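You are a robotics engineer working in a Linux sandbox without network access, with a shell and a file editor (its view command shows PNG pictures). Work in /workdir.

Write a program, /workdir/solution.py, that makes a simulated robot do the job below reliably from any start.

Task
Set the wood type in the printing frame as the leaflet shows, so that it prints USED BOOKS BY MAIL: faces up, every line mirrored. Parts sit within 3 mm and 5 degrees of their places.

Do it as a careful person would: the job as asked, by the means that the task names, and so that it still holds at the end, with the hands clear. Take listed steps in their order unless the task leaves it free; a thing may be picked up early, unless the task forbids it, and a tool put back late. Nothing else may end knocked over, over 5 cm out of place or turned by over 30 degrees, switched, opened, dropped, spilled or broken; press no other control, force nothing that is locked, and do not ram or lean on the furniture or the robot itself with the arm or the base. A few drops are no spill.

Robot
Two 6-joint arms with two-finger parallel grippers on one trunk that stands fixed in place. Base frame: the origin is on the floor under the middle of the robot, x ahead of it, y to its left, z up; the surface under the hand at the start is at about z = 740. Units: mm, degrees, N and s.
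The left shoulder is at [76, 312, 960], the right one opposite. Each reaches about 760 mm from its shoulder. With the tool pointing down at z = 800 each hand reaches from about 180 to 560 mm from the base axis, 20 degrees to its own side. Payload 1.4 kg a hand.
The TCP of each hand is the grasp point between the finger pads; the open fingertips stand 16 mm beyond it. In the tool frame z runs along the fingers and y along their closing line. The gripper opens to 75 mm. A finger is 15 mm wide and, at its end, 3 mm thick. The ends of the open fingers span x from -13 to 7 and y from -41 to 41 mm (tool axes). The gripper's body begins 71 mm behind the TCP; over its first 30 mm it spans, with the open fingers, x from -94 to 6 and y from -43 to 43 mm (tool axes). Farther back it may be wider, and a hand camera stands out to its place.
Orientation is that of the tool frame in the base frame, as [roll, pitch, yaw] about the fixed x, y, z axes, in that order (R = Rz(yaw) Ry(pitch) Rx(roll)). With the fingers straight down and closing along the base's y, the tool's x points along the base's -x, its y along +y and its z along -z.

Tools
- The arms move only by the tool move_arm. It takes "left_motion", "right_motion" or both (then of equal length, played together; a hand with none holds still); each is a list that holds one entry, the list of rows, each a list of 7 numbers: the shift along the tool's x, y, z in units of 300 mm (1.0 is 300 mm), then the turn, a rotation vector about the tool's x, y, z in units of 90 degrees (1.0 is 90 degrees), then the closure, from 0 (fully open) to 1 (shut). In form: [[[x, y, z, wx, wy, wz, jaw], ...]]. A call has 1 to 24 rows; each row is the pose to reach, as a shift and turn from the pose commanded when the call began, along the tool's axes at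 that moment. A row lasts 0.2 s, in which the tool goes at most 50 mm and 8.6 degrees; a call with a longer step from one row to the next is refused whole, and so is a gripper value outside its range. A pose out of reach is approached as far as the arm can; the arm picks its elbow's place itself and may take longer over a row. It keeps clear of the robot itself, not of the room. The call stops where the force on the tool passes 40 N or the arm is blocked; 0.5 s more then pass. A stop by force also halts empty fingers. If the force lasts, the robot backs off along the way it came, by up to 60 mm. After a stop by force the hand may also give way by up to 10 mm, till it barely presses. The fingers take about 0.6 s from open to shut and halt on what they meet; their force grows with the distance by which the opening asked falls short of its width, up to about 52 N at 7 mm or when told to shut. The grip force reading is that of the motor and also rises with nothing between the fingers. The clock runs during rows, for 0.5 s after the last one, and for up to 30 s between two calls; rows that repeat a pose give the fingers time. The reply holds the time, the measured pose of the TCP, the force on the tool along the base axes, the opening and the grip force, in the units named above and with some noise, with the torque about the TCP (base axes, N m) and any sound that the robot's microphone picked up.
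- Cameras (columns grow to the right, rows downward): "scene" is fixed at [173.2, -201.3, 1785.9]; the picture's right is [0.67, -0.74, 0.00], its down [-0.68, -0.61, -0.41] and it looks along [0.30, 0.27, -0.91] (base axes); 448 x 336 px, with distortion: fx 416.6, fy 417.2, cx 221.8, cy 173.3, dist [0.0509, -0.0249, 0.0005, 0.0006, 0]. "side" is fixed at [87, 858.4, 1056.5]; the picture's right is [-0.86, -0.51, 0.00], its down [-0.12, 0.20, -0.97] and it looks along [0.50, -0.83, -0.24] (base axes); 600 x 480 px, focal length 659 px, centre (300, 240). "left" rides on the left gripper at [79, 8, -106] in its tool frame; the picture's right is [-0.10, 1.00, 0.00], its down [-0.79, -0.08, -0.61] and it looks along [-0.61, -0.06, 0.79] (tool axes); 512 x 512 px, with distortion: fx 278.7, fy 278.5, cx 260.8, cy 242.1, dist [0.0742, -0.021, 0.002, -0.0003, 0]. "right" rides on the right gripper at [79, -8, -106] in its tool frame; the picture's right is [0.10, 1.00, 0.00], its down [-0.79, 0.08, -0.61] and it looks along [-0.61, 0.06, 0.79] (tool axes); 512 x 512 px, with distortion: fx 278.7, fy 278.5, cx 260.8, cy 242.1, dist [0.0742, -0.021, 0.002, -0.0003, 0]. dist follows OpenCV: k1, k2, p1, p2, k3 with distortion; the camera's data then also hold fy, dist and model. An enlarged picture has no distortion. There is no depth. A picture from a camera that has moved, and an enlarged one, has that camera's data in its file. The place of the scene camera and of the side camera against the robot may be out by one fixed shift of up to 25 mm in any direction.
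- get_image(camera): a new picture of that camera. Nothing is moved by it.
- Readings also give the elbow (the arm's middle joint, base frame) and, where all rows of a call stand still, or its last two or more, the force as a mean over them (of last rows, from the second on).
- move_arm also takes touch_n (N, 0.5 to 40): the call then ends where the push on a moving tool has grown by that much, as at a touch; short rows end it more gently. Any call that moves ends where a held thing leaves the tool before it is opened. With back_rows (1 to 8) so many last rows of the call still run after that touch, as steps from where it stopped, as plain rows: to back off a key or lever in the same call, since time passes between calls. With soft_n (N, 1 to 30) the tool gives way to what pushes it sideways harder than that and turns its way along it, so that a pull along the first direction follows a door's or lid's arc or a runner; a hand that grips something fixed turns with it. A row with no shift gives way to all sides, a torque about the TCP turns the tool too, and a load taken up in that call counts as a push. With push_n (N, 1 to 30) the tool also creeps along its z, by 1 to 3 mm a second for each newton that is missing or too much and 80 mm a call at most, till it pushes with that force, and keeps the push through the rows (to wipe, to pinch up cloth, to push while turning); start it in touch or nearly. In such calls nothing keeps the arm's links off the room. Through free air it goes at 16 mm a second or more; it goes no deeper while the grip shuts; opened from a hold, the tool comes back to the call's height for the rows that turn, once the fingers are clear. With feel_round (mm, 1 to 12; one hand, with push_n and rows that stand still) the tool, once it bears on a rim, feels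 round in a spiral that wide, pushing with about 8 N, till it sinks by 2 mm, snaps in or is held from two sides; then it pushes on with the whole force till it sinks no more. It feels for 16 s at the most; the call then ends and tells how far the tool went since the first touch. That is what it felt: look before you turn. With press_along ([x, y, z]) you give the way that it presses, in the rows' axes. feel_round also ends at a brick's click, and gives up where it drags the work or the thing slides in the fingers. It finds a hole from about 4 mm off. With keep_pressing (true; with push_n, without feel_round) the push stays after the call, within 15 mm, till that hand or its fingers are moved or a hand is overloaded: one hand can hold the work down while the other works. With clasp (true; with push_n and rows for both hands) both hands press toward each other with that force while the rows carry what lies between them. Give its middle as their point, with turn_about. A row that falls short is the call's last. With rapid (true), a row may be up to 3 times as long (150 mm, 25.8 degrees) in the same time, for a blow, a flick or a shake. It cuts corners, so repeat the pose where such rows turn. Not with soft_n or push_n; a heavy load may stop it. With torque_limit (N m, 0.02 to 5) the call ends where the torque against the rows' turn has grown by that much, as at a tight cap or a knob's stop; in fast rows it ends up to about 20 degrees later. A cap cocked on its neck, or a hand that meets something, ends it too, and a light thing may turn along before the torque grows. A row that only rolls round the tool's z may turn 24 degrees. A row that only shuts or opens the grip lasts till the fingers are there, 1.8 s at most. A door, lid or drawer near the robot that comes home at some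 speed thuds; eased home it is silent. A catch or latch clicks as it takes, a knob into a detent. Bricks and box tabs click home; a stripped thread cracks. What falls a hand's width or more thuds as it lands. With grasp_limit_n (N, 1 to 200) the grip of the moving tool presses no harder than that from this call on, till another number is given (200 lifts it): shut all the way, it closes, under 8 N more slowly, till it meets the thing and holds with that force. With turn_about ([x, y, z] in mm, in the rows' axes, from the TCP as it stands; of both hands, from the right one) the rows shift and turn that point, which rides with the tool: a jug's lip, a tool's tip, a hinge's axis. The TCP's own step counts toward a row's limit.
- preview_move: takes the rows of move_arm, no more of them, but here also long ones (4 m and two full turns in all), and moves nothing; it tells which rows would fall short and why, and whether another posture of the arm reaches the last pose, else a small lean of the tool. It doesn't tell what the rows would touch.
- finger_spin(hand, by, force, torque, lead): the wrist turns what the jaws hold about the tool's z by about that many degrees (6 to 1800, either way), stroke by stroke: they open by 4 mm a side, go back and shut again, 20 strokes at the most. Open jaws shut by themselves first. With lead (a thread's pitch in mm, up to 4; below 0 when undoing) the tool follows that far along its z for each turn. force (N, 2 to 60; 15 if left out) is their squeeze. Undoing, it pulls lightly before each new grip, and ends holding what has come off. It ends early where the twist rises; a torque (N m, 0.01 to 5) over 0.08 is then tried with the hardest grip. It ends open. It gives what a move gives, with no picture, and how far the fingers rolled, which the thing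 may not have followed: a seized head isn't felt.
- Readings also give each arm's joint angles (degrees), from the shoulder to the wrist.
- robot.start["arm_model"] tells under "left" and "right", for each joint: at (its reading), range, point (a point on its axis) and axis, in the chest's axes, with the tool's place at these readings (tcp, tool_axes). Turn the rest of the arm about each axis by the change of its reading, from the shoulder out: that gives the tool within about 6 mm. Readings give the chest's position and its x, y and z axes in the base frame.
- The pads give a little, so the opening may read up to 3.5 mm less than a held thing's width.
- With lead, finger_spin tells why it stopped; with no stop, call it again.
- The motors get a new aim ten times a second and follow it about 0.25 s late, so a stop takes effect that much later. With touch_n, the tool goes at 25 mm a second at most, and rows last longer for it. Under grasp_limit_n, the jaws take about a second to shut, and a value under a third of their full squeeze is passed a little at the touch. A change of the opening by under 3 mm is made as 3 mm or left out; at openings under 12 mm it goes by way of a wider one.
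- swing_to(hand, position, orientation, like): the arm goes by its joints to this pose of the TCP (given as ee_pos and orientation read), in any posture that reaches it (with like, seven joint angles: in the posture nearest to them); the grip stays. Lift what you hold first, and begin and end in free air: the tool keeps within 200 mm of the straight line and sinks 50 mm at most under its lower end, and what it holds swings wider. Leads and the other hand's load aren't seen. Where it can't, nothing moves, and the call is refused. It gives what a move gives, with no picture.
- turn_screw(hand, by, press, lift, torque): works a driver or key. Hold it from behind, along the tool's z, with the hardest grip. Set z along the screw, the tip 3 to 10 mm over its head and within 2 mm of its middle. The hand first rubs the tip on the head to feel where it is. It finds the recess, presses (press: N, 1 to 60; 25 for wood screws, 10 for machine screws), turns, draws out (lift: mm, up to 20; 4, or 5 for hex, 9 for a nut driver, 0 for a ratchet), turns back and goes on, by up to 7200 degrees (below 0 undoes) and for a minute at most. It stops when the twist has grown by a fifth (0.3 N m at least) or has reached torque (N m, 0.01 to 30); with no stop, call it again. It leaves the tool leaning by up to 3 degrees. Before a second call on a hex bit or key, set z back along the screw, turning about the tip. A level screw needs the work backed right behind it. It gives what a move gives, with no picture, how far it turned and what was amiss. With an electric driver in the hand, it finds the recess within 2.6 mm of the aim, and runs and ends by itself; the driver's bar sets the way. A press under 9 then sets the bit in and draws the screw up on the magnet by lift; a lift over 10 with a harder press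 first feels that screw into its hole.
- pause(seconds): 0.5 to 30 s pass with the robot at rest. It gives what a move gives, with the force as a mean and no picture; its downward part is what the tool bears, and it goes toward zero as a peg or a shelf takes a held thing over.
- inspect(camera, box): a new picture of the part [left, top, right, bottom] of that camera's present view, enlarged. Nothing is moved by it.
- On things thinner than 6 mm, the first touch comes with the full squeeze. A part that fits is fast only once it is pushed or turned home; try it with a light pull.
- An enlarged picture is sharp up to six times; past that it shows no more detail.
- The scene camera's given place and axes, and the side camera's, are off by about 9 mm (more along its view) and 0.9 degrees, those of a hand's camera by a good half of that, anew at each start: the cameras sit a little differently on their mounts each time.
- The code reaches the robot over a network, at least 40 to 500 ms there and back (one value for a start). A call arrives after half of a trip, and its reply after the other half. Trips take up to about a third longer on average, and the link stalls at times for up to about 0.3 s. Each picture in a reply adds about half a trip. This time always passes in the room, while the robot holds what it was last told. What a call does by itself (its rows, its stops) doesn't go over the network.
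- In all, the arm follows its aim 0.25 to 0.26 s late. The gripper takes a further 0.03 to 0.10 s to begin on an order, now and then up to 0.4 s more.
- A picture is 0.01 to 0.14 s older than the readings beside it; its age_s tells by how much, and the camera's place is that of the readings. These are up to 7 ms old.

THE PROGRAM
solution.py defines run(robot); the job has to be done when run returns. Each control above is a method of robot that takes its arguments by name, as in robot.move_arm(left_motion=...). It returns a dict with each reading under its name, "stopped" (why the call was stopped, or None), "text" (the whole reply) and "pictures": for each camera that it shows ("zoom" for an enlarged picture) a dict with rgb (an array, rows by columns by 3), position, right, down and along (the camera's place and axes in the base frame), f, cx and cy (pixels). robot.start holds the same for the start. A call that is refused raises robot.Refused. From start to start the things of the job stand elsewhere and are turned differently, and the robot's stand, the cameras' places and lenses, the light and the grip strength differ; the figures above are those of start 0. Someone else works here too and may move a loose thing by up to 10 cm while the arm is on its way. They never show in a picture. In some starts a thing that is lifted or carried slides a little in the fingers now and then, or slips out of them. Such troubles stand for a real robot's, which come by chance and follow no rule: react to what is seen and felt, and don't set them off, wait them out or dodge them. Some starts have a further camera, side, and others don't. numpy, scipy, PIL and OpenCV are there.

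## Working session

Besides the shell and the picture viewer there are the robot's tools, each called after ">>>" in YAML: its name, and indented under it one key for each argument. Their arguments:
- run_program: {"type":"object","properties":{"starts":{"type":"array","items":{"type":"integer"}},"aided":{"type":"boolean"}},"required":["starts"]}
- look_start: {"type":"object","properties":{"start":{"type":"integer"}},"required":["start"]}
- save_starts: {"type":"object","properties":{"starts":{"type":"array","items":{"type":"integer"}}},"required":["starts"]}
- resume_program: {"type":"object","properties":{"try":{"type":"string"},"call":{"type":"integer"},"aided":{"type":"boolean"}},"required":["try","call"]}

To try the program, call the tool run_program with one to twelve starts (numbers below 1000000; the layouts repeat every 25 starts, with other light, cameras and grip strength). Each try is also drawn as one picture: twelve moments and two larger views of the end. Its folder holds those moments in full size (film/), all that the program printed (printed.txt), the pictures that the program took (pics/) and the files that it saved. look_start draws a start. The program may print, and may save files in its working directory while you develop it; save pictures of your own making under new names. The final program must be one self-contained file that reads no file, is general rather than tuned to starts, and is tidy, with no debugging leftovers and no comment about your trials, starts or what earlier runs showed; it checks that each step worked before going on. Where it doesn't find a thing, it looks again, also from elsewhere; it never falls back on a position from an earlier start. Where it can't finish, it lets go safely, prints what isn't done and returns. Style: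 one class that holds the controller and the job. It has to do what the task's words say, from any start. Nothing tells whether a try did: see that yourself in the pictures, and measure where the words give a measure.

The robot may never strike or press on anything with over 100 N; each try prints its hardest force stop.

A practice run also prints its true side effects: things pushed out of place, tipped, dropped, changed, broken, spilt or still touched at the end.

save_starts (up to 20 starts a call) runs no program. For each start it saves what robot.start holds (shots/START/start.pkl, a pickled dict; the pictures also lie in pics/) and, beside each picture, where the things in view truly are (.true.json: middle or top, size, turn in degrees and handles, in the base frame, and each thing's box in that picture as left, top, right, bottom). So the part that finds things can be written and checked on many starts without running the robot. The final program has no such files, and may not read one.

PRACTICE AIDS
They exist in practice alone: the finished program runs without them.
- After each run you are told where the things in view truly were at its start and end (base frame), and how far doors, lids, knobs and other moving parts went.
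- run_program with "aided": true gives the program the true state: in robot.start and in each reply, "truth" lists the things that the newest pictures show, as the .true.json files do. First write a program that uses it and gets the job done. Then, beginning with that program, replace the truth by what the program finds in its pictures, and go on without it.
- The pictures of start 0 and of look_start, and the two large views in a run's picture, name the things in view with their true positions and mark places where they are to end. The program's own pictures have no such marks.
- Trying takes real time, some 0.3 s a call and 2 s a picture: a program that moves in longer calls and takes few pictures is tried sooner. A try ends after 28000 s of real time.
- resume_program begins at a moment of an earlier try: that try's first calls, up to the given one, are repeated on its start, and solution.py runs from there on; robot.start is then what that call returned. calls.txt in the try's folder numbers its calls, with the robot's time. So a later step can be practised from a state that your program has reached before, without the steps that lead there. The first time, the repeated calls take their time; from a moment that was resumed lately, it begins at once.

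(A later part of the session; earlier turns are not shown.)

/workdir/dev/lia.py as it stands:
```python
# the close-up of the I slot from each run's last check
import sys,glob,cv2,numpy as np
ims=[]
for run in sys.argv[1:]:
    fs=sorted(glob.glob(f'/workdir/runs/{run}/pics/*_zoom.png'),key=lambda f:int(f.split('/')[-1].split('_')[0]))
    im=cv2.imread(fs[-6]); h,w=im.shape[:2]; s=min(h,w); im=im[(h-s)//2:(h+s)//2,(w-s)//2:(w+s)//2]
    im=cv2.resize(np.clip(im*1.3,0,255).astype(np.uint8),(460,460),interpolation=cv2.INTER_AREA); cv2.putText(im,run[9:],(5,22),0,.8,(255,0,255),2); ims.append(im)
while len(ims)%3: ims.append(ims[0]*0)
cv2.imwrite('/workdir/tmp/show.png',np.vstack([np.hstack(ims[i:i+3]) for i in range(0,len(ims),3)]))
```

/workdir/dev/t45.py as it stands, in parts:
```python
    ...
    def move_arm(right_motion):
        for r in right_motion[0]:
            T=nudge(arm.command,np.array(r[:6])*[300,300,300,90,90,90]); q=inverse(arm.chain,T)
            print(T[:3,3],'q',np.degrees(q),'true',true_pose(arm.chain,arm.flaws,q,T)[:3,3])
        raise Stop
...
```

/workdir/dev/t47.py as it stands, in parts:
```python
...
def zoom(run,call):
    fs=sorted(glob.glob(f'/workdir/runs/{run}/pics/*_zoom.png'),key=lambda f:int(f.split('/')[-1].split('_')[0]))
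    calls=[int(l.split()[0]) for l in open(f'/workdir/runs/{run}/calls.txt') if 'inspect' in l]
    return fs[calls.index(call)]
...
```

>>> run_program:
  starts: [221,224,202,206,213,218]

```text
start 221: the program ran to its end; ended at 2079 s after 1029 calls; force stops 1, the hardest at 40 N; side effects: none; picture: runs/054_start221/film.png
truly, at the start (base frame, mm): printing frame middle [540.0, -45.0, 749.0], turned 13.0 degrees; star block middle [635.0, 270.0, 756.0], turned -89.0 degrees; letter u block middle [529.0, 293.0, 756.0], turned -102.0 degrees; letter s block middle [475.0, 198.0, 756.0], turned -90.0 degrees; letter e block middle [555.0, 342.0, 756.0], turned -88.0 degrees; letter d block middle [475.0, -310.0, 756.0], turned -89.0 degrees; star block middle [635.0, -238.0, 756.0], turned -89.0 degrees; large letter b block middle [475.0, 342.0, 756.0], turned -87.0 degrees; large letter o block middle [555.0, -238.0, 756.0], turned -94.0 degrees; large letter o block middle [555.0, 198.0, 756.0], turned -95.0 degrees; large letter k block middle [475.0, -382.0, 756.0], turned -86.0 degrees; large letter s block middle [635.0, 342.0, 756.0], turned -89.0 degrees; letter b block middle [475.0, 270.0, 756.0], turned -87.0 degrees; letter y block middle [475.0, -238.0, 756.0], turned -92.0 degrees; blank block middle [555.0, -310.0, 754.0], turned -89.0 degrees; letter m block middle [635.0, 198.0, 756.0], turned -93.0 degrees
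truly, at the end (base frame, mm): printing frame middle [535.0, -43.0, 749.0], turned 16.0 degrees; star block middle [581.0, 32.0, 758.0], turned -164.0 degrees; letter u block middle [552.0, 23.0, 758.0], turned 16.0 degrees; letter s block middle [527.0, 16.0, 758.0], turned 16.0 degrees; letter e block middle [506.0, 9.0, 758.0], turned 16.0 degrees; letter d block middle [483.0, 3.0, 758.0], turned 16.0 degrees; star block middle [454.0, -5.0, 758.0], turned -164.0 degrees; large letter b block middle [599.0, -25.0, 758.0], turned 16.0 degrees; large letter o block middle [533.0, -44.0, 758.0], turned -165.0 degrees; large letter o block middle [566.0, -34.0, 758.0], turned -164.0 degrees; large letter k block middle [500.0, -53.0, 758.0], turned 15.0 degrees; large letter s block middle [469.0, -62.0, 758.0], turned 16.0 degrees; letter b block middle [617.0, -80.0, 758.0], turned 16.0 degrees; letter y block middle [592.0, -87.0, 758.0], turned 16.0 degrees; blank block middle [573.0, -93.0, 756.0], turned -164.0 degrees; letter m block middle [549.0, -100.0, 758.0], turned 16.0 degrees
Taking stock again: the right arm stopped: stopped in row 2 (right hand): the held thing left the tool; the commanded pose is now the measured one.
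Taking stock again: the large B block is not to be seen.
Taking stock again: the right arm stopped: stopped in row 3 (right hand): the force on the tool passed its limit at 40 N (the readings are from after the stop); the commanded pose is now the measured one.
The type is set, and the frame stands 4 mm from where it stood.

start 224: the program ran to its end; ended at 1482 s after 788 calls; force stops 0; side effects: none; picture: runs/054_start224/film.png
truly, at the start (base frame, mm): printing frame middle [574.0, 7.0, 749.0], turned 85.0 degrees; star block middle [635.0, 270.0, 756.0], turned -89.0 degrees; letter u block middle [555.0, 270.0, 756.0], turned -91.0 degrees; letter s block middle [475.0, 198.0, 756.0], turned -90.0 degrees; letter e block middle [555.0, 342.0, 756.0], turned -88.0 degrees; letter d block middle [475.0, -310.0, 756.0], turned -89.0 degrees; star block middle [635.0, -238.0, 756.0], turned -89.0 degrees; large letter b block middle [475.0, 342.0, 756.0], turned -87.0 degrees; large letter o block middle [555.0, -238.0, 756.0], turned -94.0 degrees; large letter o block middle [555.0, 198.0, 756.0], turned -95.0 degrees; large letter k block middle [475.0, -382.0, 756.0], turned -86.0 degrees; large letter s block middle [635.0, 342.0, 756.0], turned -89.0 degrees; letter b block middle [475.0, 270.0, 756.0], turned -87.0 degrees; letter y block middle [475.0, -238.0, 756.0], turned -92.0 degrees; blank block middle [555.0, -310.0, 754.0], turned -89.0 degrees; letter m block middle [635.0, 198.0, 756.0], turned -93.0 degrees
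truly, at the end (base frame, mm): printing frame middle [570.0, 9.0, 749.0], turned 86.0 degrees; star block middle [516.0, 80.0, 758.0], turned -94.0 degrees; letter u block middle [514.0, 50.0, 758.0], turned 85.0 degrees; letter s block middle [512.0, 24.0, 758.0], turned 85.0 degrees; letter e block middle [511.0, 2.0, 758.0], turned 85.0 degrees; letter d block middle [509.0, -23.0, 758.0], turned 85.0 degrees; star block middle [506.0, -52.0, 758.0], turned -95.0 degrees; large letter b block middle [575.0, 74.0, 758.0], turned 86.0 degrees; large letter o block middle [569.0, 6.0, 758.0], turned -94.0 degrees; large letter o block middle [572.0, 41.0, 758.0], turned -94.0 degrees; large letter k block middle [567.0, -28.0, 758.0], turned 86.0 degrees; large letter s block middle [565.0, -59.0, 758.0], turned 86.0 degrees; letter b block middle [634.0, 75.0, 758.0], turned 86.0 degrees; letter y block middle [631.0, 48.0, 758.0], turned 86.0 degrees; blank block middle [630.0, 28.0, 756.0], turned -94.0 degrees; letter m block middle [628.0, 4.0, 758.0], turned 86.0 degrees
The type is set, and the frame stands 6 mm from where it stood.

start 202: the program ran to its end; ended at 1629 s after 832 calls; force stops 0; side effects: none; picture: runs/054_start202/film.png
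truly, at the start (base frame, mm): printing frame middle [501.0, -35.0, 749.0], turned 131.0 degrees; star block middle [635.0, 270.0, 756.0], turned -89.0 degrees; letter u block middle [555.0, 270.0, 756.0], turned -91.0 degrees; letter s block middle [475.0, 198.0, 756.0], turned -90.0 degrees; letter e block middle [555.0, 342.0, 756.0], turned -88.0 degrees; letter d block middle [475.0, -310.0, 756.0], turned -89.0 degrees; star block middle [635.0, -238.0, 756.0], turned -89.0 degrees; large letter b block middle [475.0, 342.0, 756.0], turned -87.0 degrees; large letter o block middle [555.0, -238.0, 756.0], turned -94.0 degrees; large letter o block middle [555.0, 198.0, 756.0], turned -95.0 degrees; large letter k block middle [475.0, -382.0, 756.0], turned -86.0 degrees; large letter s block middle [635.0, 342.0, 756.0], turned -89.0 degrees; letter b block middle [475.0, 270.0, 756.0], turned -87.0 degrees; letter y block middle [475.0, -238.0, 756.0], turned -92.0 degrees; blank block middle [531.0, -327.0, 754.0], turned -54.0 degrees; letter m block middle [635.0, 198.0, 756.0], turned -93.0 degrees
truly, at the end (base frame, mm): printing frame middle [488.0, -35.0, 749.0], turned 131.0 degrees; star block middle [400.0, -23.0, 758.0], turned -49.0 degrees; letter u block middle [419.0, -46.0, 758.0], turned 131.0 degrees; letter s block middle [436.0, -66.0, 758.0], turned 131.0 degrees; letter e block middle [451.0, -83.0, 758.0], turned 131.0 degrees; letter d block middle [467.0, -101.0, 758.0], turned 131.0 degrees; star block middle [486.0, -123.0, 758.0], turned -49.0 degrees; large letter b block middle [445.0, 14.0, 758.0], turned 131.0 degrees; large letter o block middle [490.0, -38.0, 758.0], turned -49.0 degrees; large letter o block middle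 [467.0, -11.0, 758.0], turned -49.0 degrees; large letter k block middle [513.0, -64.0, 758.0], turned 131.0 degrees; large letter s block middle [533.0, -87.0, 758.0], turned 131.0 degrees; letter b block middle [487.0, 56.0, 758.0], turned 131.0 degrees; letter y block middle [503.0, 37.0, 758.0], turned 131.0 degrees; blank block middle [517.0, 21.0, 756.0], turned -49.0 degrees; letter m block middle [533.0, 3.0, 758.0], turned 131.0 degrees
Taking stock again: the left arm stopped: stopped in row 4 (left hand): the held thing left the tool; the commanded pose is now the measured one.
Taking stock again: the frame is no longer where it stood.
The type is set, and the frame stands 13 mm from where it stood.

start 206: the program ran to its end; ended at 1726 s after 811 calls; force stops 0; side effects: none; picture: runs/054_start206/film.png
truly, at the start (base frame, mm): printing frame middle [515.0, 26.0, 749.0], turned -59.0 degrees; star block middle [635.0, 320.0, 756.0], turned -89.0 degrees; letter u block middle [555.0, 320.0, 756.0], turned -91.0 degrees; letter s block middle [475.0, 248.0, 756.0], turned -90.0 degrees; letter e block middle [555.0, 392.0, 756.0], turned -88.0 degrees; letter d block middle [475.0, -260.0, 756.0], turned -89.0 degrees; star block middle [635.0, -188.0, 756.0], turned -89.0 degrees; large letter b block middle [475.0, 392.0, 756.0], turned -87.0 degrees; large letter o block middle [555.0, -188.0, 756.0], turned -94.0 degrees; large letter o block middle [555.0, 248.0, 756.0], turned -95.0 degrees; large letter k block middle [475.0, -332.0, 756.0], turned -86.0 degrees; large letter s block middle [635.0, 392.0, 756.0], turned -89.0 degrees; letter b block middle [475.0, 320.0, 756.0], turned -87.0 degrees; letter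 y block middle [475.0, -188.0, 756.0], turned -92.0 degrees; blank block middle [533.0, -268.0, 754.0], turned 103.0 degrees; letter m block middle [635.0, 248.0, 756.0], turned -93.0 degrees
truly, at the end (base frame, mm): printing frame middle [507.0, 32.0, 749.0], turned -60.0 degrees; star block middle [590.0, 4.0, 758.0], turned -60.0 degrees; letter u block middle [575.0, 30.0, 758.0], turned -60.0 degrees; letter s block middle [562.0, 53.0, 758.0], turned -60.0 degrees; letter e block middle [551.0, 72.0, 758.0], turned -60.0 degrees; letter d block middle [539.0, 93.0, 758.0], turned -60.0 degrees; star block middle [524.0, 119.0, 758.0], turned -60.0 degrees; large letter b block middle [539.0, -25.0, 758.0], turned -60.0 degrees; large letter o block middle [523.0, 4.0, 758.0], turned -60.0 degrees; large letter o block middle [505.0, 34.0, 758.0], turned -60.0 degrees; large letter k block middle [488.0, 64.0, 758.0], turned -60.0 degrees; large letter s block middle [473.0, 91.0, 758.0], turned -60.0 degrees; letter b block middle [491.0, -59.0, 758.0], turned -60.0 degrees; letter y block middle [479.0, -37.0, 758.0], turned -60.0 degrees; blank block middle [468.0, -19.0, 756.0], turned 120.0 degrees; letter m block middle [456.0, 2.0, 758.0], turned -60.0 degrees
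Taking stock again: the left arm stopped: stopped in row 4 (left hand): the held thing left the tool; the commanded pose is now the measured one.
The type is set, and the frame stands 9 mm from where it stood.

start 213: the program ran to its end; ended at 1606 s after 831 calls; force stops 0; side effects: none; picture: runs/054_start213/film.png
truly, at the start (base frame, mm): printing frame middle [512.0, -71.0, 749.0], turned -15.0 degrees; star block middle [635.0, 220.0, 756.0], turned -89.0 degrees; letter u block middle [531.0, 217.0, 756.0], turned -82.0 degrees; letter s block middle [475.0, 148.0, 756.0], turned -90.0 degrees; letter e block middle [555.0, 292.0, 756.0], turned -88.0 degrees; letter d block middle [475.0, -360.0, 756.0], turned -89.0 degrees; star block middle [635.0, -288.0, 756.0], turned -89.0 degrees; large letter b block middle [475.0, 292.0, 756.0], turned -87.0 degrees; large letter o block middle [555.0, -288.0, 756.0], turned -94.0 degrees; large letter o block middle [555.0, 148.0, 756.0], turned -95.0 degrees; large letter k block middle [475.0, -432.0, 756.0], turned -86.0 degrees; large letter s block middle [635.0, 292.0, 756.0], turned -89.0 degrees; letter b block middle [475.0, 220.0, 756.0], turned -87.0 degrees; letter y block middle [475.0, -288.0, 756.0], turned -92.0 degrees; blank block middle [534.0, -369.0, 754.0], turned -146.0 degrees; letter m block middle [635.0, 148.0, 756.0], turned -93.0 degrees
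truly, at the end (base frame, mm): printing frame middle [413.0, -61.0, 749.0], turned -22.0 degrees; star block middle [372.0, 17.0, 758.0], turned -22.0 degrees; letter u block middle [467.0, -20.0, 758.0], turned -22.0 degrees; letter s block middle [443.0, -11.0, 758.0], turned -22.0 degrees; letter e block middle [422.0, -2.0, 758.0], turned -22.0 degrees; letter d block middle [399.0, 7.0, 758.0], turned -22.0 degrees; star block middle [495.0, -31.0, 758.0], turned -22.0 degrees; large letter b block middle [474.0, -86.0, 758.0], turned -22.0 degrees; large letter o block middle [409.0, -61.0, 758.0], turned -22.0 degrees; large letter o block middle [443.0, -74.0, 758.0], turned -22.0 degrees; large letter k block middle [378.0, -48.0, 758.0], turned -22.0 degrees; large letter s block middle [349.0, -37.0, 758.0], turned -22.0 degrees; letter b block middle [455.0, -142.0, 758.0], turned -22.0 degrees; letter y block middle [431.0, -132.0, 758.0], turned -22.0 degrees; blank block middle [412.0, -125.0, 756.0], turned 158.0 degrees; letter m block middle [389.0, -115.0, 758.0], turned -22.0 degrees
Taking stock again: the frame is no longer where it stood.
The type is set, and the frame stands 8 mm from where it stood.

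start 218: the program ran to its end; ended at 2098 s after 1035 calls; force stops 0; side effects: none; picture: runs/054_start218/film.png
truly, at the start (base frame, mm): printing frame middle [506.0, -63.0, 749.0], turned 13.0 degrees; star block middle [627.0, 227.0, 756.0], turned -86.0 degrees; letter u block middle [547.0, 223.0, 756.0], turned -88.0 degrees; letter s block middle [471.0, 148.0, 756.0], turned -88.0 degrees; letter e block middle [544.0, 295.0, 756.0], turned -85.0 degrees; letter d block middle [475.0, -360.0, 756.0], turned -89.0 degrees; star block middle [635.0, -288.0, 756.0], turned -89.0 degrees; large letter b block middle [464.0, 291.0, 756.0], turned -84.0 degrees; large letter o block middle [555.0, -288.0, 756.0], turned -94.0 degrees; large letter o block middle [551.0, 151.0, 756.0], turned -92.0 degrees; large letter k block middle [475.0, -432.0, 756.0], turned -86.0 degrees; large letter s block middle [624.0, 299.0, 756.0], turned -86.0 degrees; letter b block middle [468.0, 220.0, 756.0], turned -85.0 degrees; letter y block middle [475.0, -288.0, 756.0], turned -92.0 degrees; blank block middle [532.0, -359.0, 754.0], turned 23.0 degrees; letter m block middle [631.0, 155.0, 756.0], turned -90.0 degrees
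truly, at the end (base frame, mm): printing frame middle [499.0, -60.0, 749.0], turned 22.0 degrees; star block middle [415.0, -31.0, 758.0], turned -158.0 degrees; letter u block middle [510.0, 7.0, 758.0], turned 22.0 degrees; letter s block middle [486.0, -2.0, 758.0], turned 22.0 degrees; letter e block middle [465.0, -11.0, 758.0], turned 22.0 degrees; letter d block middle [442.0, -20.0, 758.0], turned 22.0 degrees; star block middle [537.0, 19.0, 758.0], turned -158.0 degrees; large letter b block middle [561.0, -35.0, 758.0], turned 22.0 degrees; large letter o block middle [497.0, -61.0, 758.0], turned -158.0 degrees; large letter o block middle [530.0, -48.0, 758.0], turned -158.0 degrees; large letter k block middle [466.0, -73.0, 758.0], turned 22.0 degrees; large letter s block middle [436.0, -86.0, 758.0], turned 22.0 degrees; letter b block middle [585.0, -89.0, 758.0], turned 22.0 degrees; letter y block middle [561.0, -98.0, 758.0], turned 22.0 degrees; blank block middle [542.0, -106.0, 756.0], turned 22.0 degrees; letter m block middle [519.0, -115.0, 758.0], turned 22.0 degrees
Taking stock again: the frame is no longer where it stood.
Taking stock again: the right arm stopped: stopped in row 3 (right hand): the arm was blocked; the commanded pose is now the measured one.
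Taking stock again: the right arm stopped: stopped in row 3 (right hand): the arm was blocked; the commanded pose is now the measured one.
Taking stock again: the right arm stopped: stopped in row 3 (right hand): the arm was blocked; the commanded pose is now the measured one.
The type is set, and the frame stands 6 mm from where it stood.
```

```bash
cd /workdir; ls runs/054_start218 | head; cat dev/measure.py; grep -n -v "move_arm$\|inspect$" runs/054_start218/calls.txt | head; python3 dev/lia.py 054_start221 054_start224 054_start202 054_start206 054_start213 054_start218
```

```text
calls.txt
film
film.png
pics
printed.txt
solution.py
# measure.py < file with "NAME: truth-at-end text" lines: worst miss of the listed blocks against their slots
import re,sys,numpy as np
LINES=[(58.6,"*DESU*",(32,27,21,24,28,32),''),(0.,"SKOOB",(29,33,35,35,32),'large '),(-58.6,"LIAM YB",(22,13,29,34,15,26,25),'')]
slots=[]
for y,L,W,p in LINES:
    for k,(c,w) in enumerate(zip(L,W)):
        slots.append(({'*':'star',' ':'blank'}.get(c,p+'letter '+c.lower())+' block',sum(W[:k])+w/2-82,y,c))
for line in sys.stdin:
    if ':' not in line: continue
    name,text=line.split(':',1)
    it=[(m[0].strip(),np.array(eval(m[1])),float(m[2])) for m in re.findall(r'([a-z ]+) middle (\[.*?\]), turned (-?[\d.]+)',text)]
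    F=it[0]; a=np.radians(F[2]); R=np.array([[np.cos(a),np.sin(a)],[-np.sin(a),np.cos(a)]]); w=[]; used=set()
    for n,p,t in it[1:]:
        q=R@(p-F[1])[:2]; s=min((s for s in slots if s[0]==n),key=lambda s:np.hypot(*(q-s[1:3]))); used.add(s)
        m=180 if s[3] in '*O ' else 360
        w.append((np.hypot(*(q-s[1:3])),abs((t-F[2]+m/2)%m-m/2),abs(p[2]-(756 if s[3]==' ' else 758))))
    print(name,len(used),'blocks; worst mm, deg, height',np.max(w,0).round(1))
```

View /workdir/tmp/show.png

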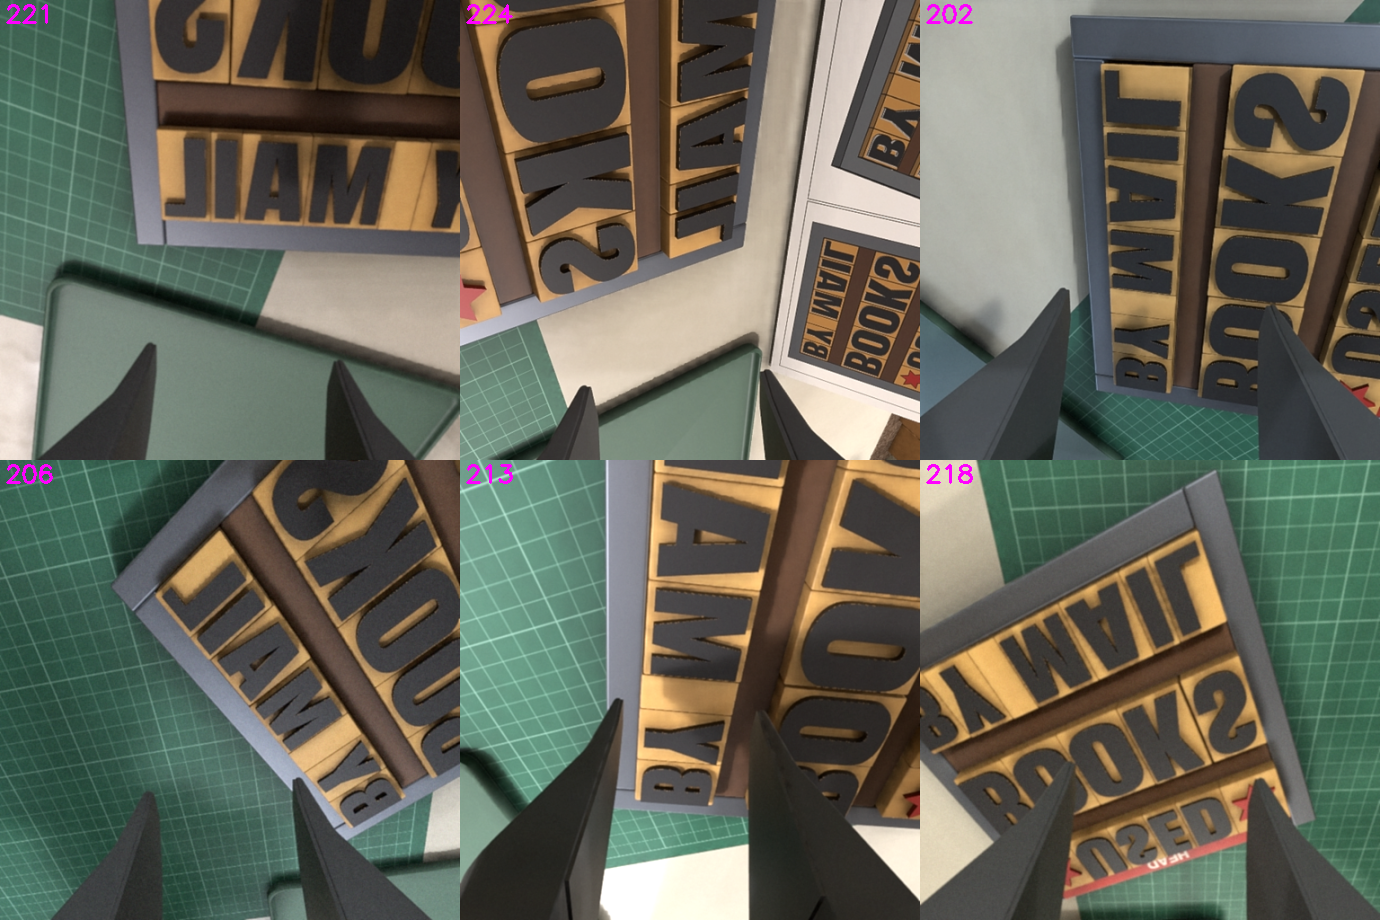

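```bash
cd /workdir && cat dev/zooms.py; cat dev/lia.py; ls runs/054_start218/pics | sed -n '1,12p'; python3 - <<'EOF'
import json,glob,numpy as np
for run in ('054_start218','054_start221','054_start213'):
    calls=[l.split() for l in open(f'/workdir/runs/{run}/calls.txt')]
    t=[float(c[1]) for c in calls if c[-1]=='inspect']
    fs=sorted(glob.glob(f'/workdir/runs/{run}/pics/*zoom.json'),key=lambda f:int(f.split('/')[-1].split('_')[0]))
    print(run,len(t),len(fs))
    sc=[round(tt) for tt,f in zip(t,fs) if json.load(open(f))['position'][2]>1400]
    print([s for k,s in enumerate(sc) if k==0 or s-sc[k-1]>15])
EOF
```

```text
# zooms.py RUN t0 t1 [step] : montage of the program's own pictures between two robot times
import sys,glob,cv2,os,json,numpy as np
run,t0,t1=sys.argv[1],float(sys.argv[2]),float(sys.argv[3]); step=int(sys.argv[4]) if len(sys.argv)>4 else 1
S=int(os.environ.get('S',230)); W=1400//S
fs=sorted(glob.glob(f'/workdir/runs/{run}/pics/*_zoom.png'),key=lambda f:int(f.split('/')[-1].split('_')[0]))
calls=[l.split() for l in open(f'/workdir/runs/{run}/calls.txt') if 'inspect' in l]
assert len(calls)==len(fs),(len(calls),len(fs))
ims=[]
for f,c in list(zip(fs,calls)):
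    if t0<=float(c[1])<=t1:
        if os.environ.get('HAND') and json.load(open(f[:-3]+'json'))['position'][2]>1500: continue
        im=cv2.imread(f); h,w=im.shape[:2]; s=int(min(h,w)*float(os.environ.get('CROP',1))); im=im[(h-s)//2:(h+s)//2,(w-s)//2:(w+s)//2]
        im=cv2.resize(np.clip(im*1.3,0,255).astype(np.uint8),(S,S),interpolation=cv2.INTER_AREA); cv2.putText(im,f'{c[0]} {float(c[1]):.0f}s',(3,16),0,.55,(255,0,255),2); ims.append(im)
ims=ims[::step][:W*W]; print(len(ims))
while len(ims)%W: ims.append(ims[0]*0)
cv2.imwrite('/workdir/tmp/show.png',np.vstack([np.hstack(ims[i:i+W]) for i in range(0,len(ims),W)]))
# the close-up of the I slot from each run's last check
import sys,glob,cv2,numpy as np
ims=[]
for run in sys.argv[1:]:
    fs=sorted(glob.glob(f'/workdir/runs/{run}/pics/*_zoom.png'),key=lambda f:int(f.split('/')[-1].split('_')[0]))
    im=cv2.imread(fs[-6]); h,w=im.shape[:2]; s=min(h,w); im=im[(h-s)//2:(h+s)//2,(w-s)//2:(w+s)//2]
    im=cv2.resize(np.clip(im*1.3,0,255).astype(np.uint8),(460,460),interpolation=cv2.INTER_AREA); cv2.putText(im,run[9:],(5,22),0,.8,(255,0,255),2); ims.append(im)
while len(ims)%3: ims.append(ims[0]*0)
cv2.imwrite('/workdir/tmp/show.png',np.vstack([np.hstack(ims[i:i+3]) for i in range(0,len(ims),3)]))
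000_left.json
000_left.png
000_right.json
000_right.png
000_scene.json
000_scene.png
000_side.json
000_side.png
009_zoom.json
009_zoom.png
012_zoom.json
012_zoom.png
054_start218 261 261
[29, 118, 236, 320, 1656, 1707, 1771, 1830]
054_start221 247 247
[21, 109, 227, 1317, 1399, 1471, 1516, 1601, 1741, 1811]
054_start213 220 220
[26, 114, 224, 1342, 1420, 1559]
```

```bash
cd /workdir && awk '$2>1625 && $2<1665' runs/054_start218/calls.txt | tr '\n' ';'; S=345 python3 dev/zooms.py 054_start218 1600 1790
```

```text
857 1626.0 s move_arm;858 1626.3 s inspect;859 1630.4 s move_arm;860 1631.6 s move_arm;861 1632.7 s move_arm;862 1633.8 s move_arm;863 1634.1 s inspect;864 1641.3 s move_arm;865 1641.5 s inspect;866 1645.9 s move_arm;867 1647.0 s move_arm;868 1648.4 s move_arm;869 1648.6 s inspect;870 1656.2 s move_arm;871 1656.5 s inspect;16
```

View /workdir/tmp/show.png

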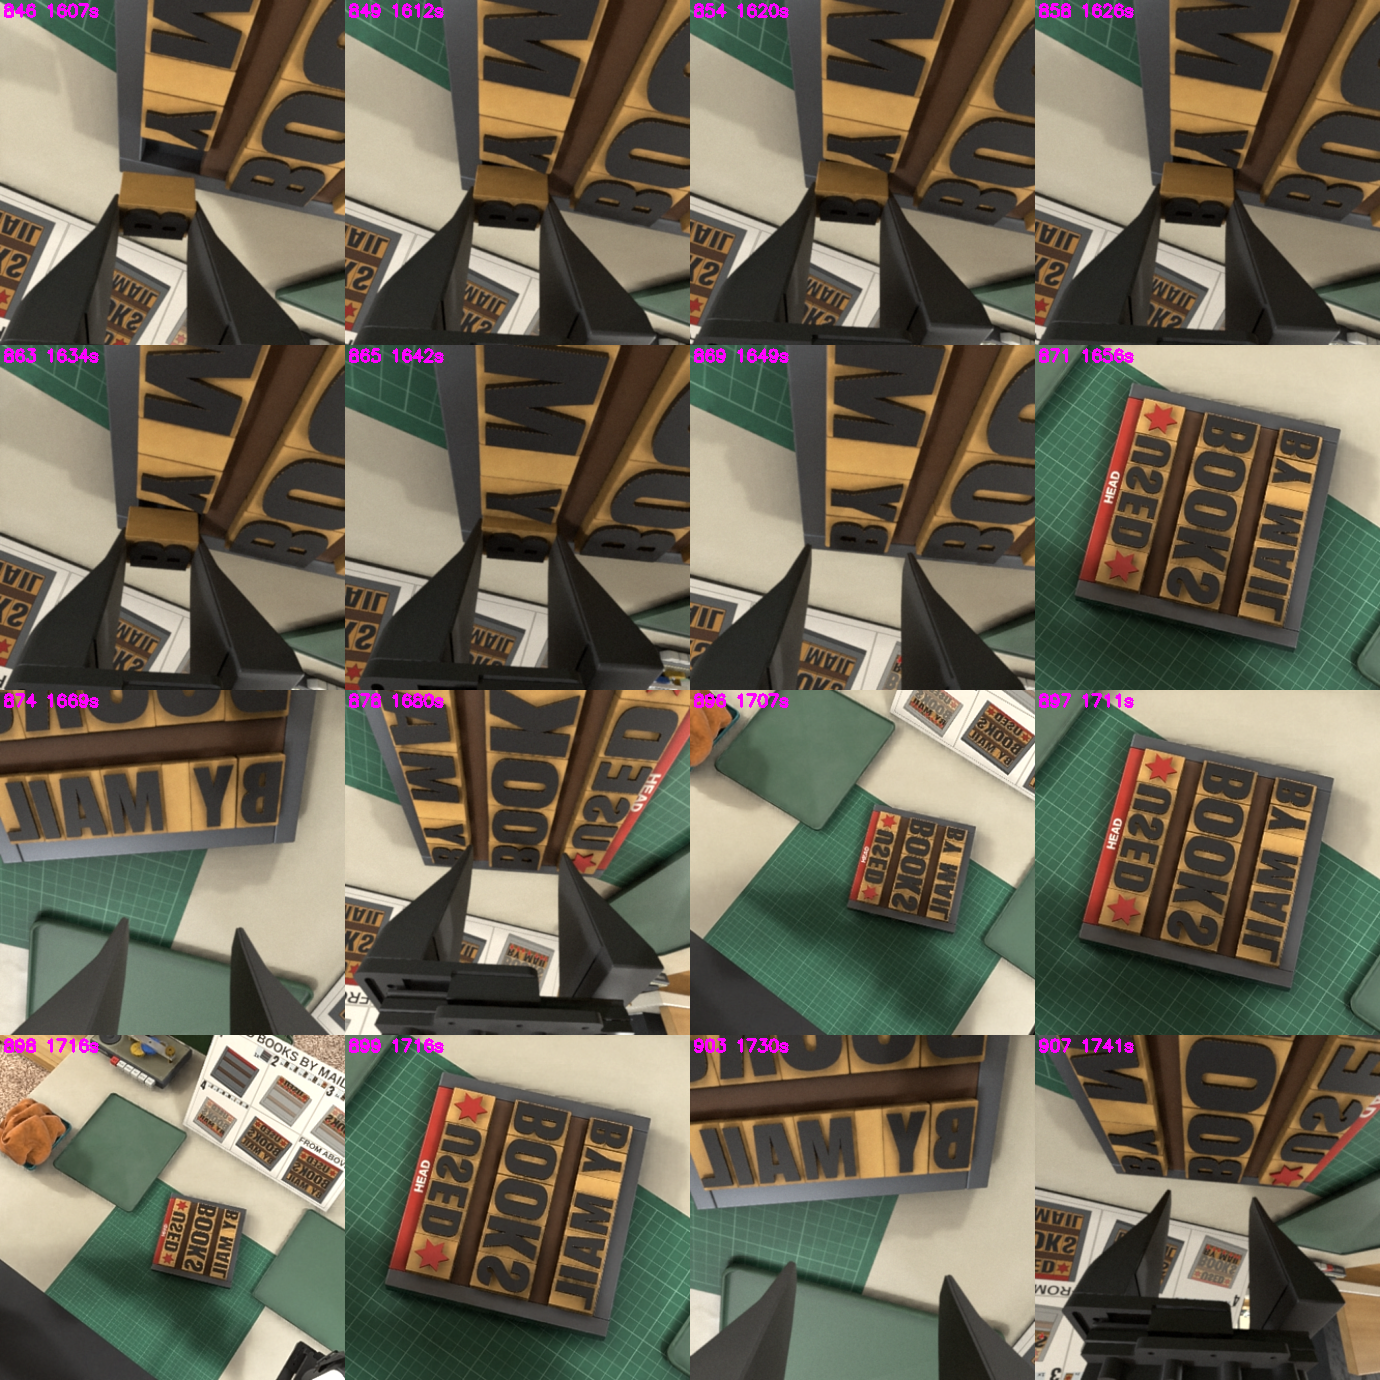

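```bash
cd /workdir && awk '$2>1675 && $2<1900 {printf "%s %s %s; ", $1,$2,substr($4,1,1)}' runs/054_start218/calls.txt; S=345 python3 dev/zooms.py 054_start218 1760 1960
```

```text
876 1678.2 m; 877 1679.7 m; 878 1680.0 i; 879 1682.5 m; 880 1684.0 m; 881 1685.7 m; 882 1687.0 m; 883 1688.3 m; 884 1689.7 m; 885 1691.0 m; 886 1692.3 m; 887 1693.6 m; 888 1694.9 m; 889 1696.3 m; 890 1697.4 m; 891 1698.5 m; 892 1699.7 m; 893 1701.0 m; 894 1706.2 m; 895 1707.1 m; 896 1707.3 i; 897 1711.3 i; 898 1715.6 i; 899 1715.9 i; 900 1726.2 m; 901 1728.5 m; 902 1730.0 m; 903 1730.2 i; 904 1734.0 m; 905 1739.2 m; 906 1740.7 m; 907 1740.9 i; 908 1745.7 m; 909 1747.2 m; 910 1748.8 m; 911 1750.4 m; 912 1751.8 m; 913 1753.1 m; 914 1754.4 m; 915 1755.8 m; 916 1757.1 m; 917 1758.4 m; 918 1760.0 m; 919 1761.1 m; 920 1762.2 m; 921 1763.3 m; 922 1764.7 m; 923 1769.9 m; 924 1770.8 m; 925 1771.0 i; 926 1774.8 i; 927 1778.7 i; 928 1779.0 i; 929 1788.6 m; 930 1790.9 m; 931 1791.1 i; 932 1795.4 m; 933 1800.7 m; 934 1802.2 m; 935 1802.5 i; 936 1804.4 m; 937 1805.9 m; 938 1807.6 m; 939 1808.9 m; 940 1810.2 m; 941 1811.6 m; 942 1812.9 m; 943 1814.2 m; 944 1815.6 m; 945 1816.9 m; 946 1818.4 m; 947 1819.6 m; 948 1820.7 m; 949 1821.8 m; 950 1823.2 m; 951 1828.3 m; 952 1829.2 m; 953 1829.5 i; 954 1833.6 i; 955 1837.8 i; 956 1838.1 i; 957 1848.2 m; 958 1850.3 m; 959 1850.5 i; 960 1852.9 m; 961 1858.1 m; 962 1859.5 m; 963 1859.7 i; 964 1861.5 m; 965 1863.0 m; 966 1864.7 m; 967 1866.0 m; 968 1867.3 m; 969 1868.6 m; 970 1869.9 m; 971 1871.2 m; 972 1872.5 m; 973 1873.8 m; 974 1875.2 m; 975 1876.5 m; 976 1877.6 m; 977 1880.1 m; 978 1881.3 m; 979 1882.8 m; 980 1885.8 m; 981 1886.1 i; 982 1893.7 m; 983 1894.0 i; 16
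```

View /workdir/tmp/show.png

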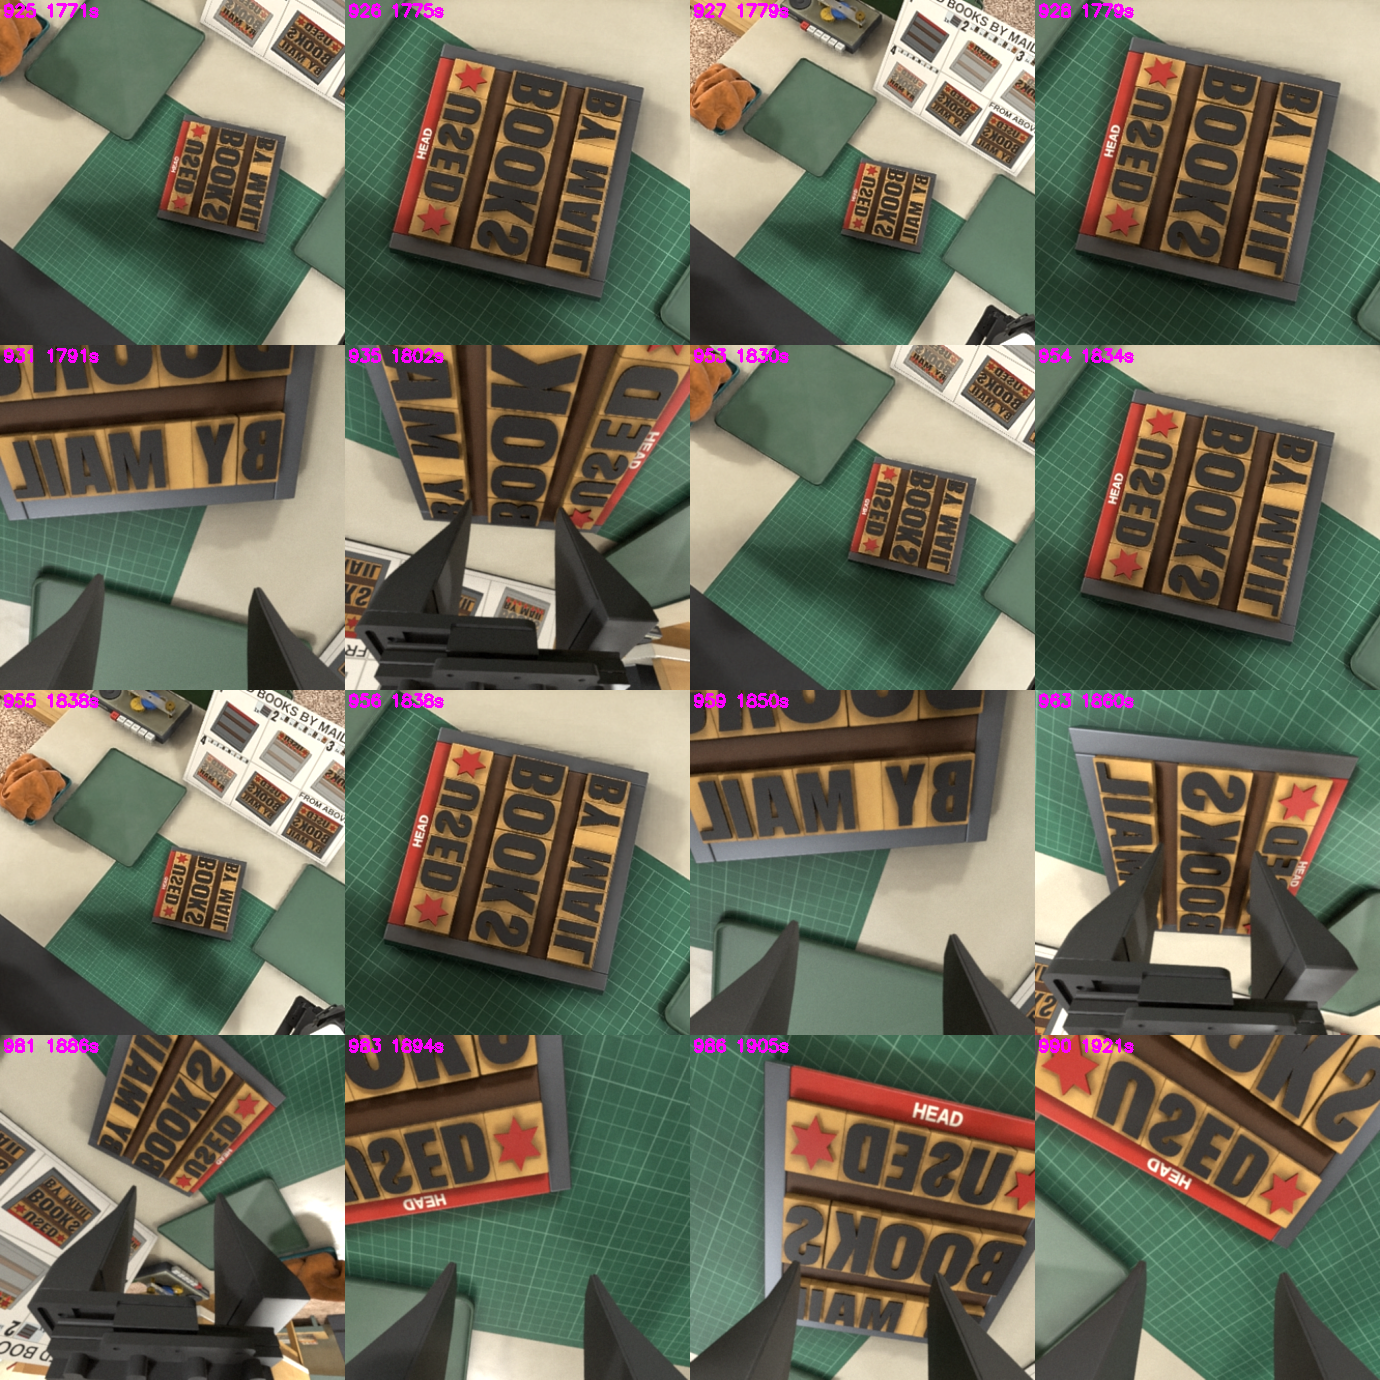

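```bash
cd /workdir && cat > solution.py <<'EOF'
import numpy as np
from scipy.spatial.transform import Rotation as Ro
np.set_printoptions(precision=1, suppress=True, linewidth=200)
def run(robot):
    r = robot.start
    def tell(r): print(r['right_ee_pos'], r['right_orientation'], 'F', r['right_wrist_force'], r['right_wrist_torque'], r['right_width'], r['right_joint angles'], r['stopped'] and r['stopped'][:60])
    tell(r)
    R = Ro.from_euler('xyz', r['right_orientation'], degrees=True).as_matrix()
    p0 = np.array(r['right_ee_pos']); goal = p0 + [115, 0, 0]
    for k in range(11):
        here = np.array(r['right_ee_pos']); f = np.array(r['right_wrist_force'])
        left, lift = (goal - here)[:2], goal[2] + 1 - here[2]
        if left[0] < 7: break
        if f[2] > 2 and lift > -2: lift = .7 * f[2]
        ahead = np.r_[left * min(1, 14 / np.linalg.norm(left)), np.clip(lift, -4, 7)]
        d = R.T @ ahead / 300
        r = robot.move_arm(right_motion=[[[*(d * s), 0, 0, 0, 1] for s in (.5, 1, 1)]])
        tell(r)
        if r['stopped']: break
EOF
```

```text
(no output)
```

>>> resume_program:
  try: "runs/054_start218"
  call: 881

```text
start 218: the program ran to its end; ended at 1695 s after 7 calls; force stops 1, the hardest at 40 N; side effects: type is still touched; picture: runs/055_start218/film.png
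truly, at the start (base frame, mm): printing frame middle [506.0, -63.0, 749.0], turned 13.0 degrees; star block middle [627.0, 227.0, 756.0], turned -86.0 degrees; letter u block middle [547.0, 223.0, 756.0], turned -88.0 degrees; letter s block middle [471.0, 148.0, 756.0], turned -88.0 degrees; letter e block middle [544.0, 295.0, 756.0], turned -85.0 degrees; letter d block middle [475.0, -360.0, 756.0], turned -89.0 degrees; star block middle [635.0, -288.0, 756.0], turned -89.0 degrees; large letter b block middle [464.0, 291.0, 756.0], turned -84.0 degrees; large letter o block middle [555.0, -288.0, 756.0], turned -94.0 degrees; large letter o block middle [551.0, 151.0, 756.0], turned -92.0 degrees; large letter k block middle [475.0, -432.0, 756.0], turned -86.0 degrees; large letter s block middle [624.0, 299.0, 756.0], turned -86.0 degrees; letter b block middle [468.0, 220.0, 756.0], turned -85.0 degrees; letter y block middle [475.0, -288.0, 756.0], turned -92.0 degrees; blank block middle [532.0, -359.0, 754.0], turned 23.0 degrees; letter m block middle [631.0, 155.0, 756.0], turned -90.0 degrees
truly, at the end (base frame, mm): printing frame middle [465.0, -75.0, 749.0], turned 22.0 degrees; star block middle [381.0, -45.0, 758.0], turned -158.0 degrees; letter u block middle [476.0, -8.0, 758.0], turned 22.0 degrees; letter s block middle [452.0, -17.0, 758.0], turned 22.0 degrees; letter e block middle [431.0, -26.0, 758.0], turned 22.0 degrees; letter d block middle [408.0, -35.0, 758.0], turned 22.0 degrees; star block middle [504.0, 4.0, 758.0], turned -159.0 degrees; large letter b block middle [527.0, -51.0, 758.0], turned 21.0 degrees; large letter o block middle [462.0, -76.0, 758.0], turned -158.0 degrees; large letter o block middle [496.0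, -63.0, 763.0], turned -159.0 degrees; large letter k block middle [430.0, -89.0, 758.0], turned 22.0 degrees; large letter s block middle [402.0, -101.0, 758.0], turned 22.0 degrees; letter b block middle [552.0, -104.0, 758.0], turned 22.0 degrees; letter y block middle [527.0, -114.0, 758.0], turned 22.0 degrees; blank block middle [508.0, -122.0, 756.0], turned 22.0 degrees; letter m block middle [485.0, -131.0, 758.0], turned 22.0 degrees
[487.5, -53.4, 782.2] [-179.8, 17.2, -160.6] F [-1.7, -0.3, 1.2] [0.01, 0.02, 0.01] 46.9 [30.2, 53.0, 0.0, 72.6, 37.5, 93.4, 10.3] None
[491.4, -55.4, 782.7] [179.8, 15.1, -160.7] F [-3.5, -0.7, 3.2] [-0.02, -0.08, 0.0] 46.9 [29.5, 55.6, 0.0, 67.5, 42.1, 92.5, 9.9] None
[493.4, -56.7, 783.6] [179.1, 12.4, -160.8] F [-7.0, 0.3, 1.3] [-0.03, 0.0, 0.01] 46.9 [28.9, 58.6, 0.0, 61.2, 47.8, 91.2, 9.4] None
[495.3, -57.8, 783.7] [178.4, 9.5, -160.9] F [-9.9, -0.6, 5.0] [0.0, -0.08, 0.01] 46.9 [28.3, 62.6, 0.0, 53.4, 54.3, 89.9, 9.1] None
[498.4, -58.0, 786.2] [177.7, 6.8, -160.9] F [-12.4, -1.1, 2.6] [0.04, 0.01, -0.01] 46.9 [27.8, 67.5, 0.0, 43.4, 62.0, 88.8, 8.6] None
[515.7, -49.9, 796.6] [176.5, 8.3, -161.1] F [-10.6, 1.6, 20.9] [-0.21, -0.13, 0.0] 47.1 [27.3, 74.2, 0.0, 27.6, 69.4, 87.7, 8.4] None
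[513.5, -51.6, 784.1] [175.9, 6.4, -161.3] F [-26.4, -3.7, 26.1] [-0.54, -0.15, 0.06] 47.1 [27.0, 79.4, 0.0, 20.2, 73.5, 86.9, 8.3] None
[495.5, -55.1, 776.0] [175.3, 2.2, -161.2] F [1.8, -0.3, -0.3] [0.03, 0.01, 0.02] 47.1 [27.2, 78.4, 0.0, 24.5, 74.3, 85.6, 8.4] stopped in row 2 (right hand): the force on the tool passed
```

```bash
cd /workdir && cp tmp/solution_054.py solution.py; awk '$2>1690 && $2<1900 {printf "%s %s %s; ", $1,$2,substr($4,1,1)}' runs/054_start221/calls.txt; S=280 python3 dev/zooms.py 054_start221 1725 1900
```

```text
881 1692.2 m; 882 1693.2 m; 883 1694.4 m; 884 1695.3 m; 885 1695.4 i; 886 1701.0 m; 887 1701.1 i; 888 1709.5 m; 889 1709.6 i; 890 1712.9 m; 891 1713.9 m; 892 1715.1 m; 893 1715.2 i; 894 1718.8 m; 895 1721.8 m; 896 1723.2 m; 897 1723.4 i; 898 1727.1 m; 899 1728.5 m; 900 1729.5 m; 901 1730.5 m; 902 1731.7 m; 903 1732.7 m; 904 1733.7 m; 905 1733.8 i; 906 1741.1 m; 907 1741.2 i; 908 1751.5 m; 909 1752.3 m; 910 1752.4 i; 911 1758.1 m; 912 1758.9 m; 913 1764.0 m; 914 1767.0 m; 915 1767.1 i; 916 1769.8 m; 917 1774.8 m; 918 1777.8 m; 919 1782.8 m; 920 1782.9 i; 921 1785.4 m; 922 1786.8 m; 923 1788.2 m; 924 1789.6 m; 925 1791.1 m; 926 1792.3 m; 927 1793.5 m; 928 1794.7 m; 929 1795.9 m; 930 1797.1 m; 931 1798.3 m; 932 1799.5 m; 933 1800.7 m; 934 1801.7 m; 935 1802.5 m; 936 1803.3 m; 937 1804.7 m; 938 1809.7 m; 939 1810.5 m; 940 1810.6 i; 941 1814.2 i; 942 1817.7 i; 943 1817.8 i; 944 1827.3 m; 945 1829.3 m; 946 1829.4 i; 947 1833.5 m; 948 1838.5 m; 949 1839.3 m; 950 1840.7 m; 951 1840.8 i; 952 1842.6 m; 953 1844.0 m; 954 1845.4 m; 955 1846.9 m; 956 1848.1 m; 957 1849.5 m; 958 1850.7 m; 959 1851.9 m; 960 1853.1 m; 961 1854.3 m; 962 1855.5 m; 963 1856.7 m; 964 1857.8 m; 965 1859.1 m; 966 1860.3 m; 967 1861.5 m; 968 1862.7 m; 969 1863.9 m; 970 1866.3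 m; 971 1867.3 m; 972 1868.7 m; 973 1873.9 m; 974 1874.7 m; 975 1874.8 i; 976 1883.4 m; 977 1888.4 m; 978 1890.3 m; 979 1890.4 i; 980 1896.1 m; 981 1896.2 i; 14
```

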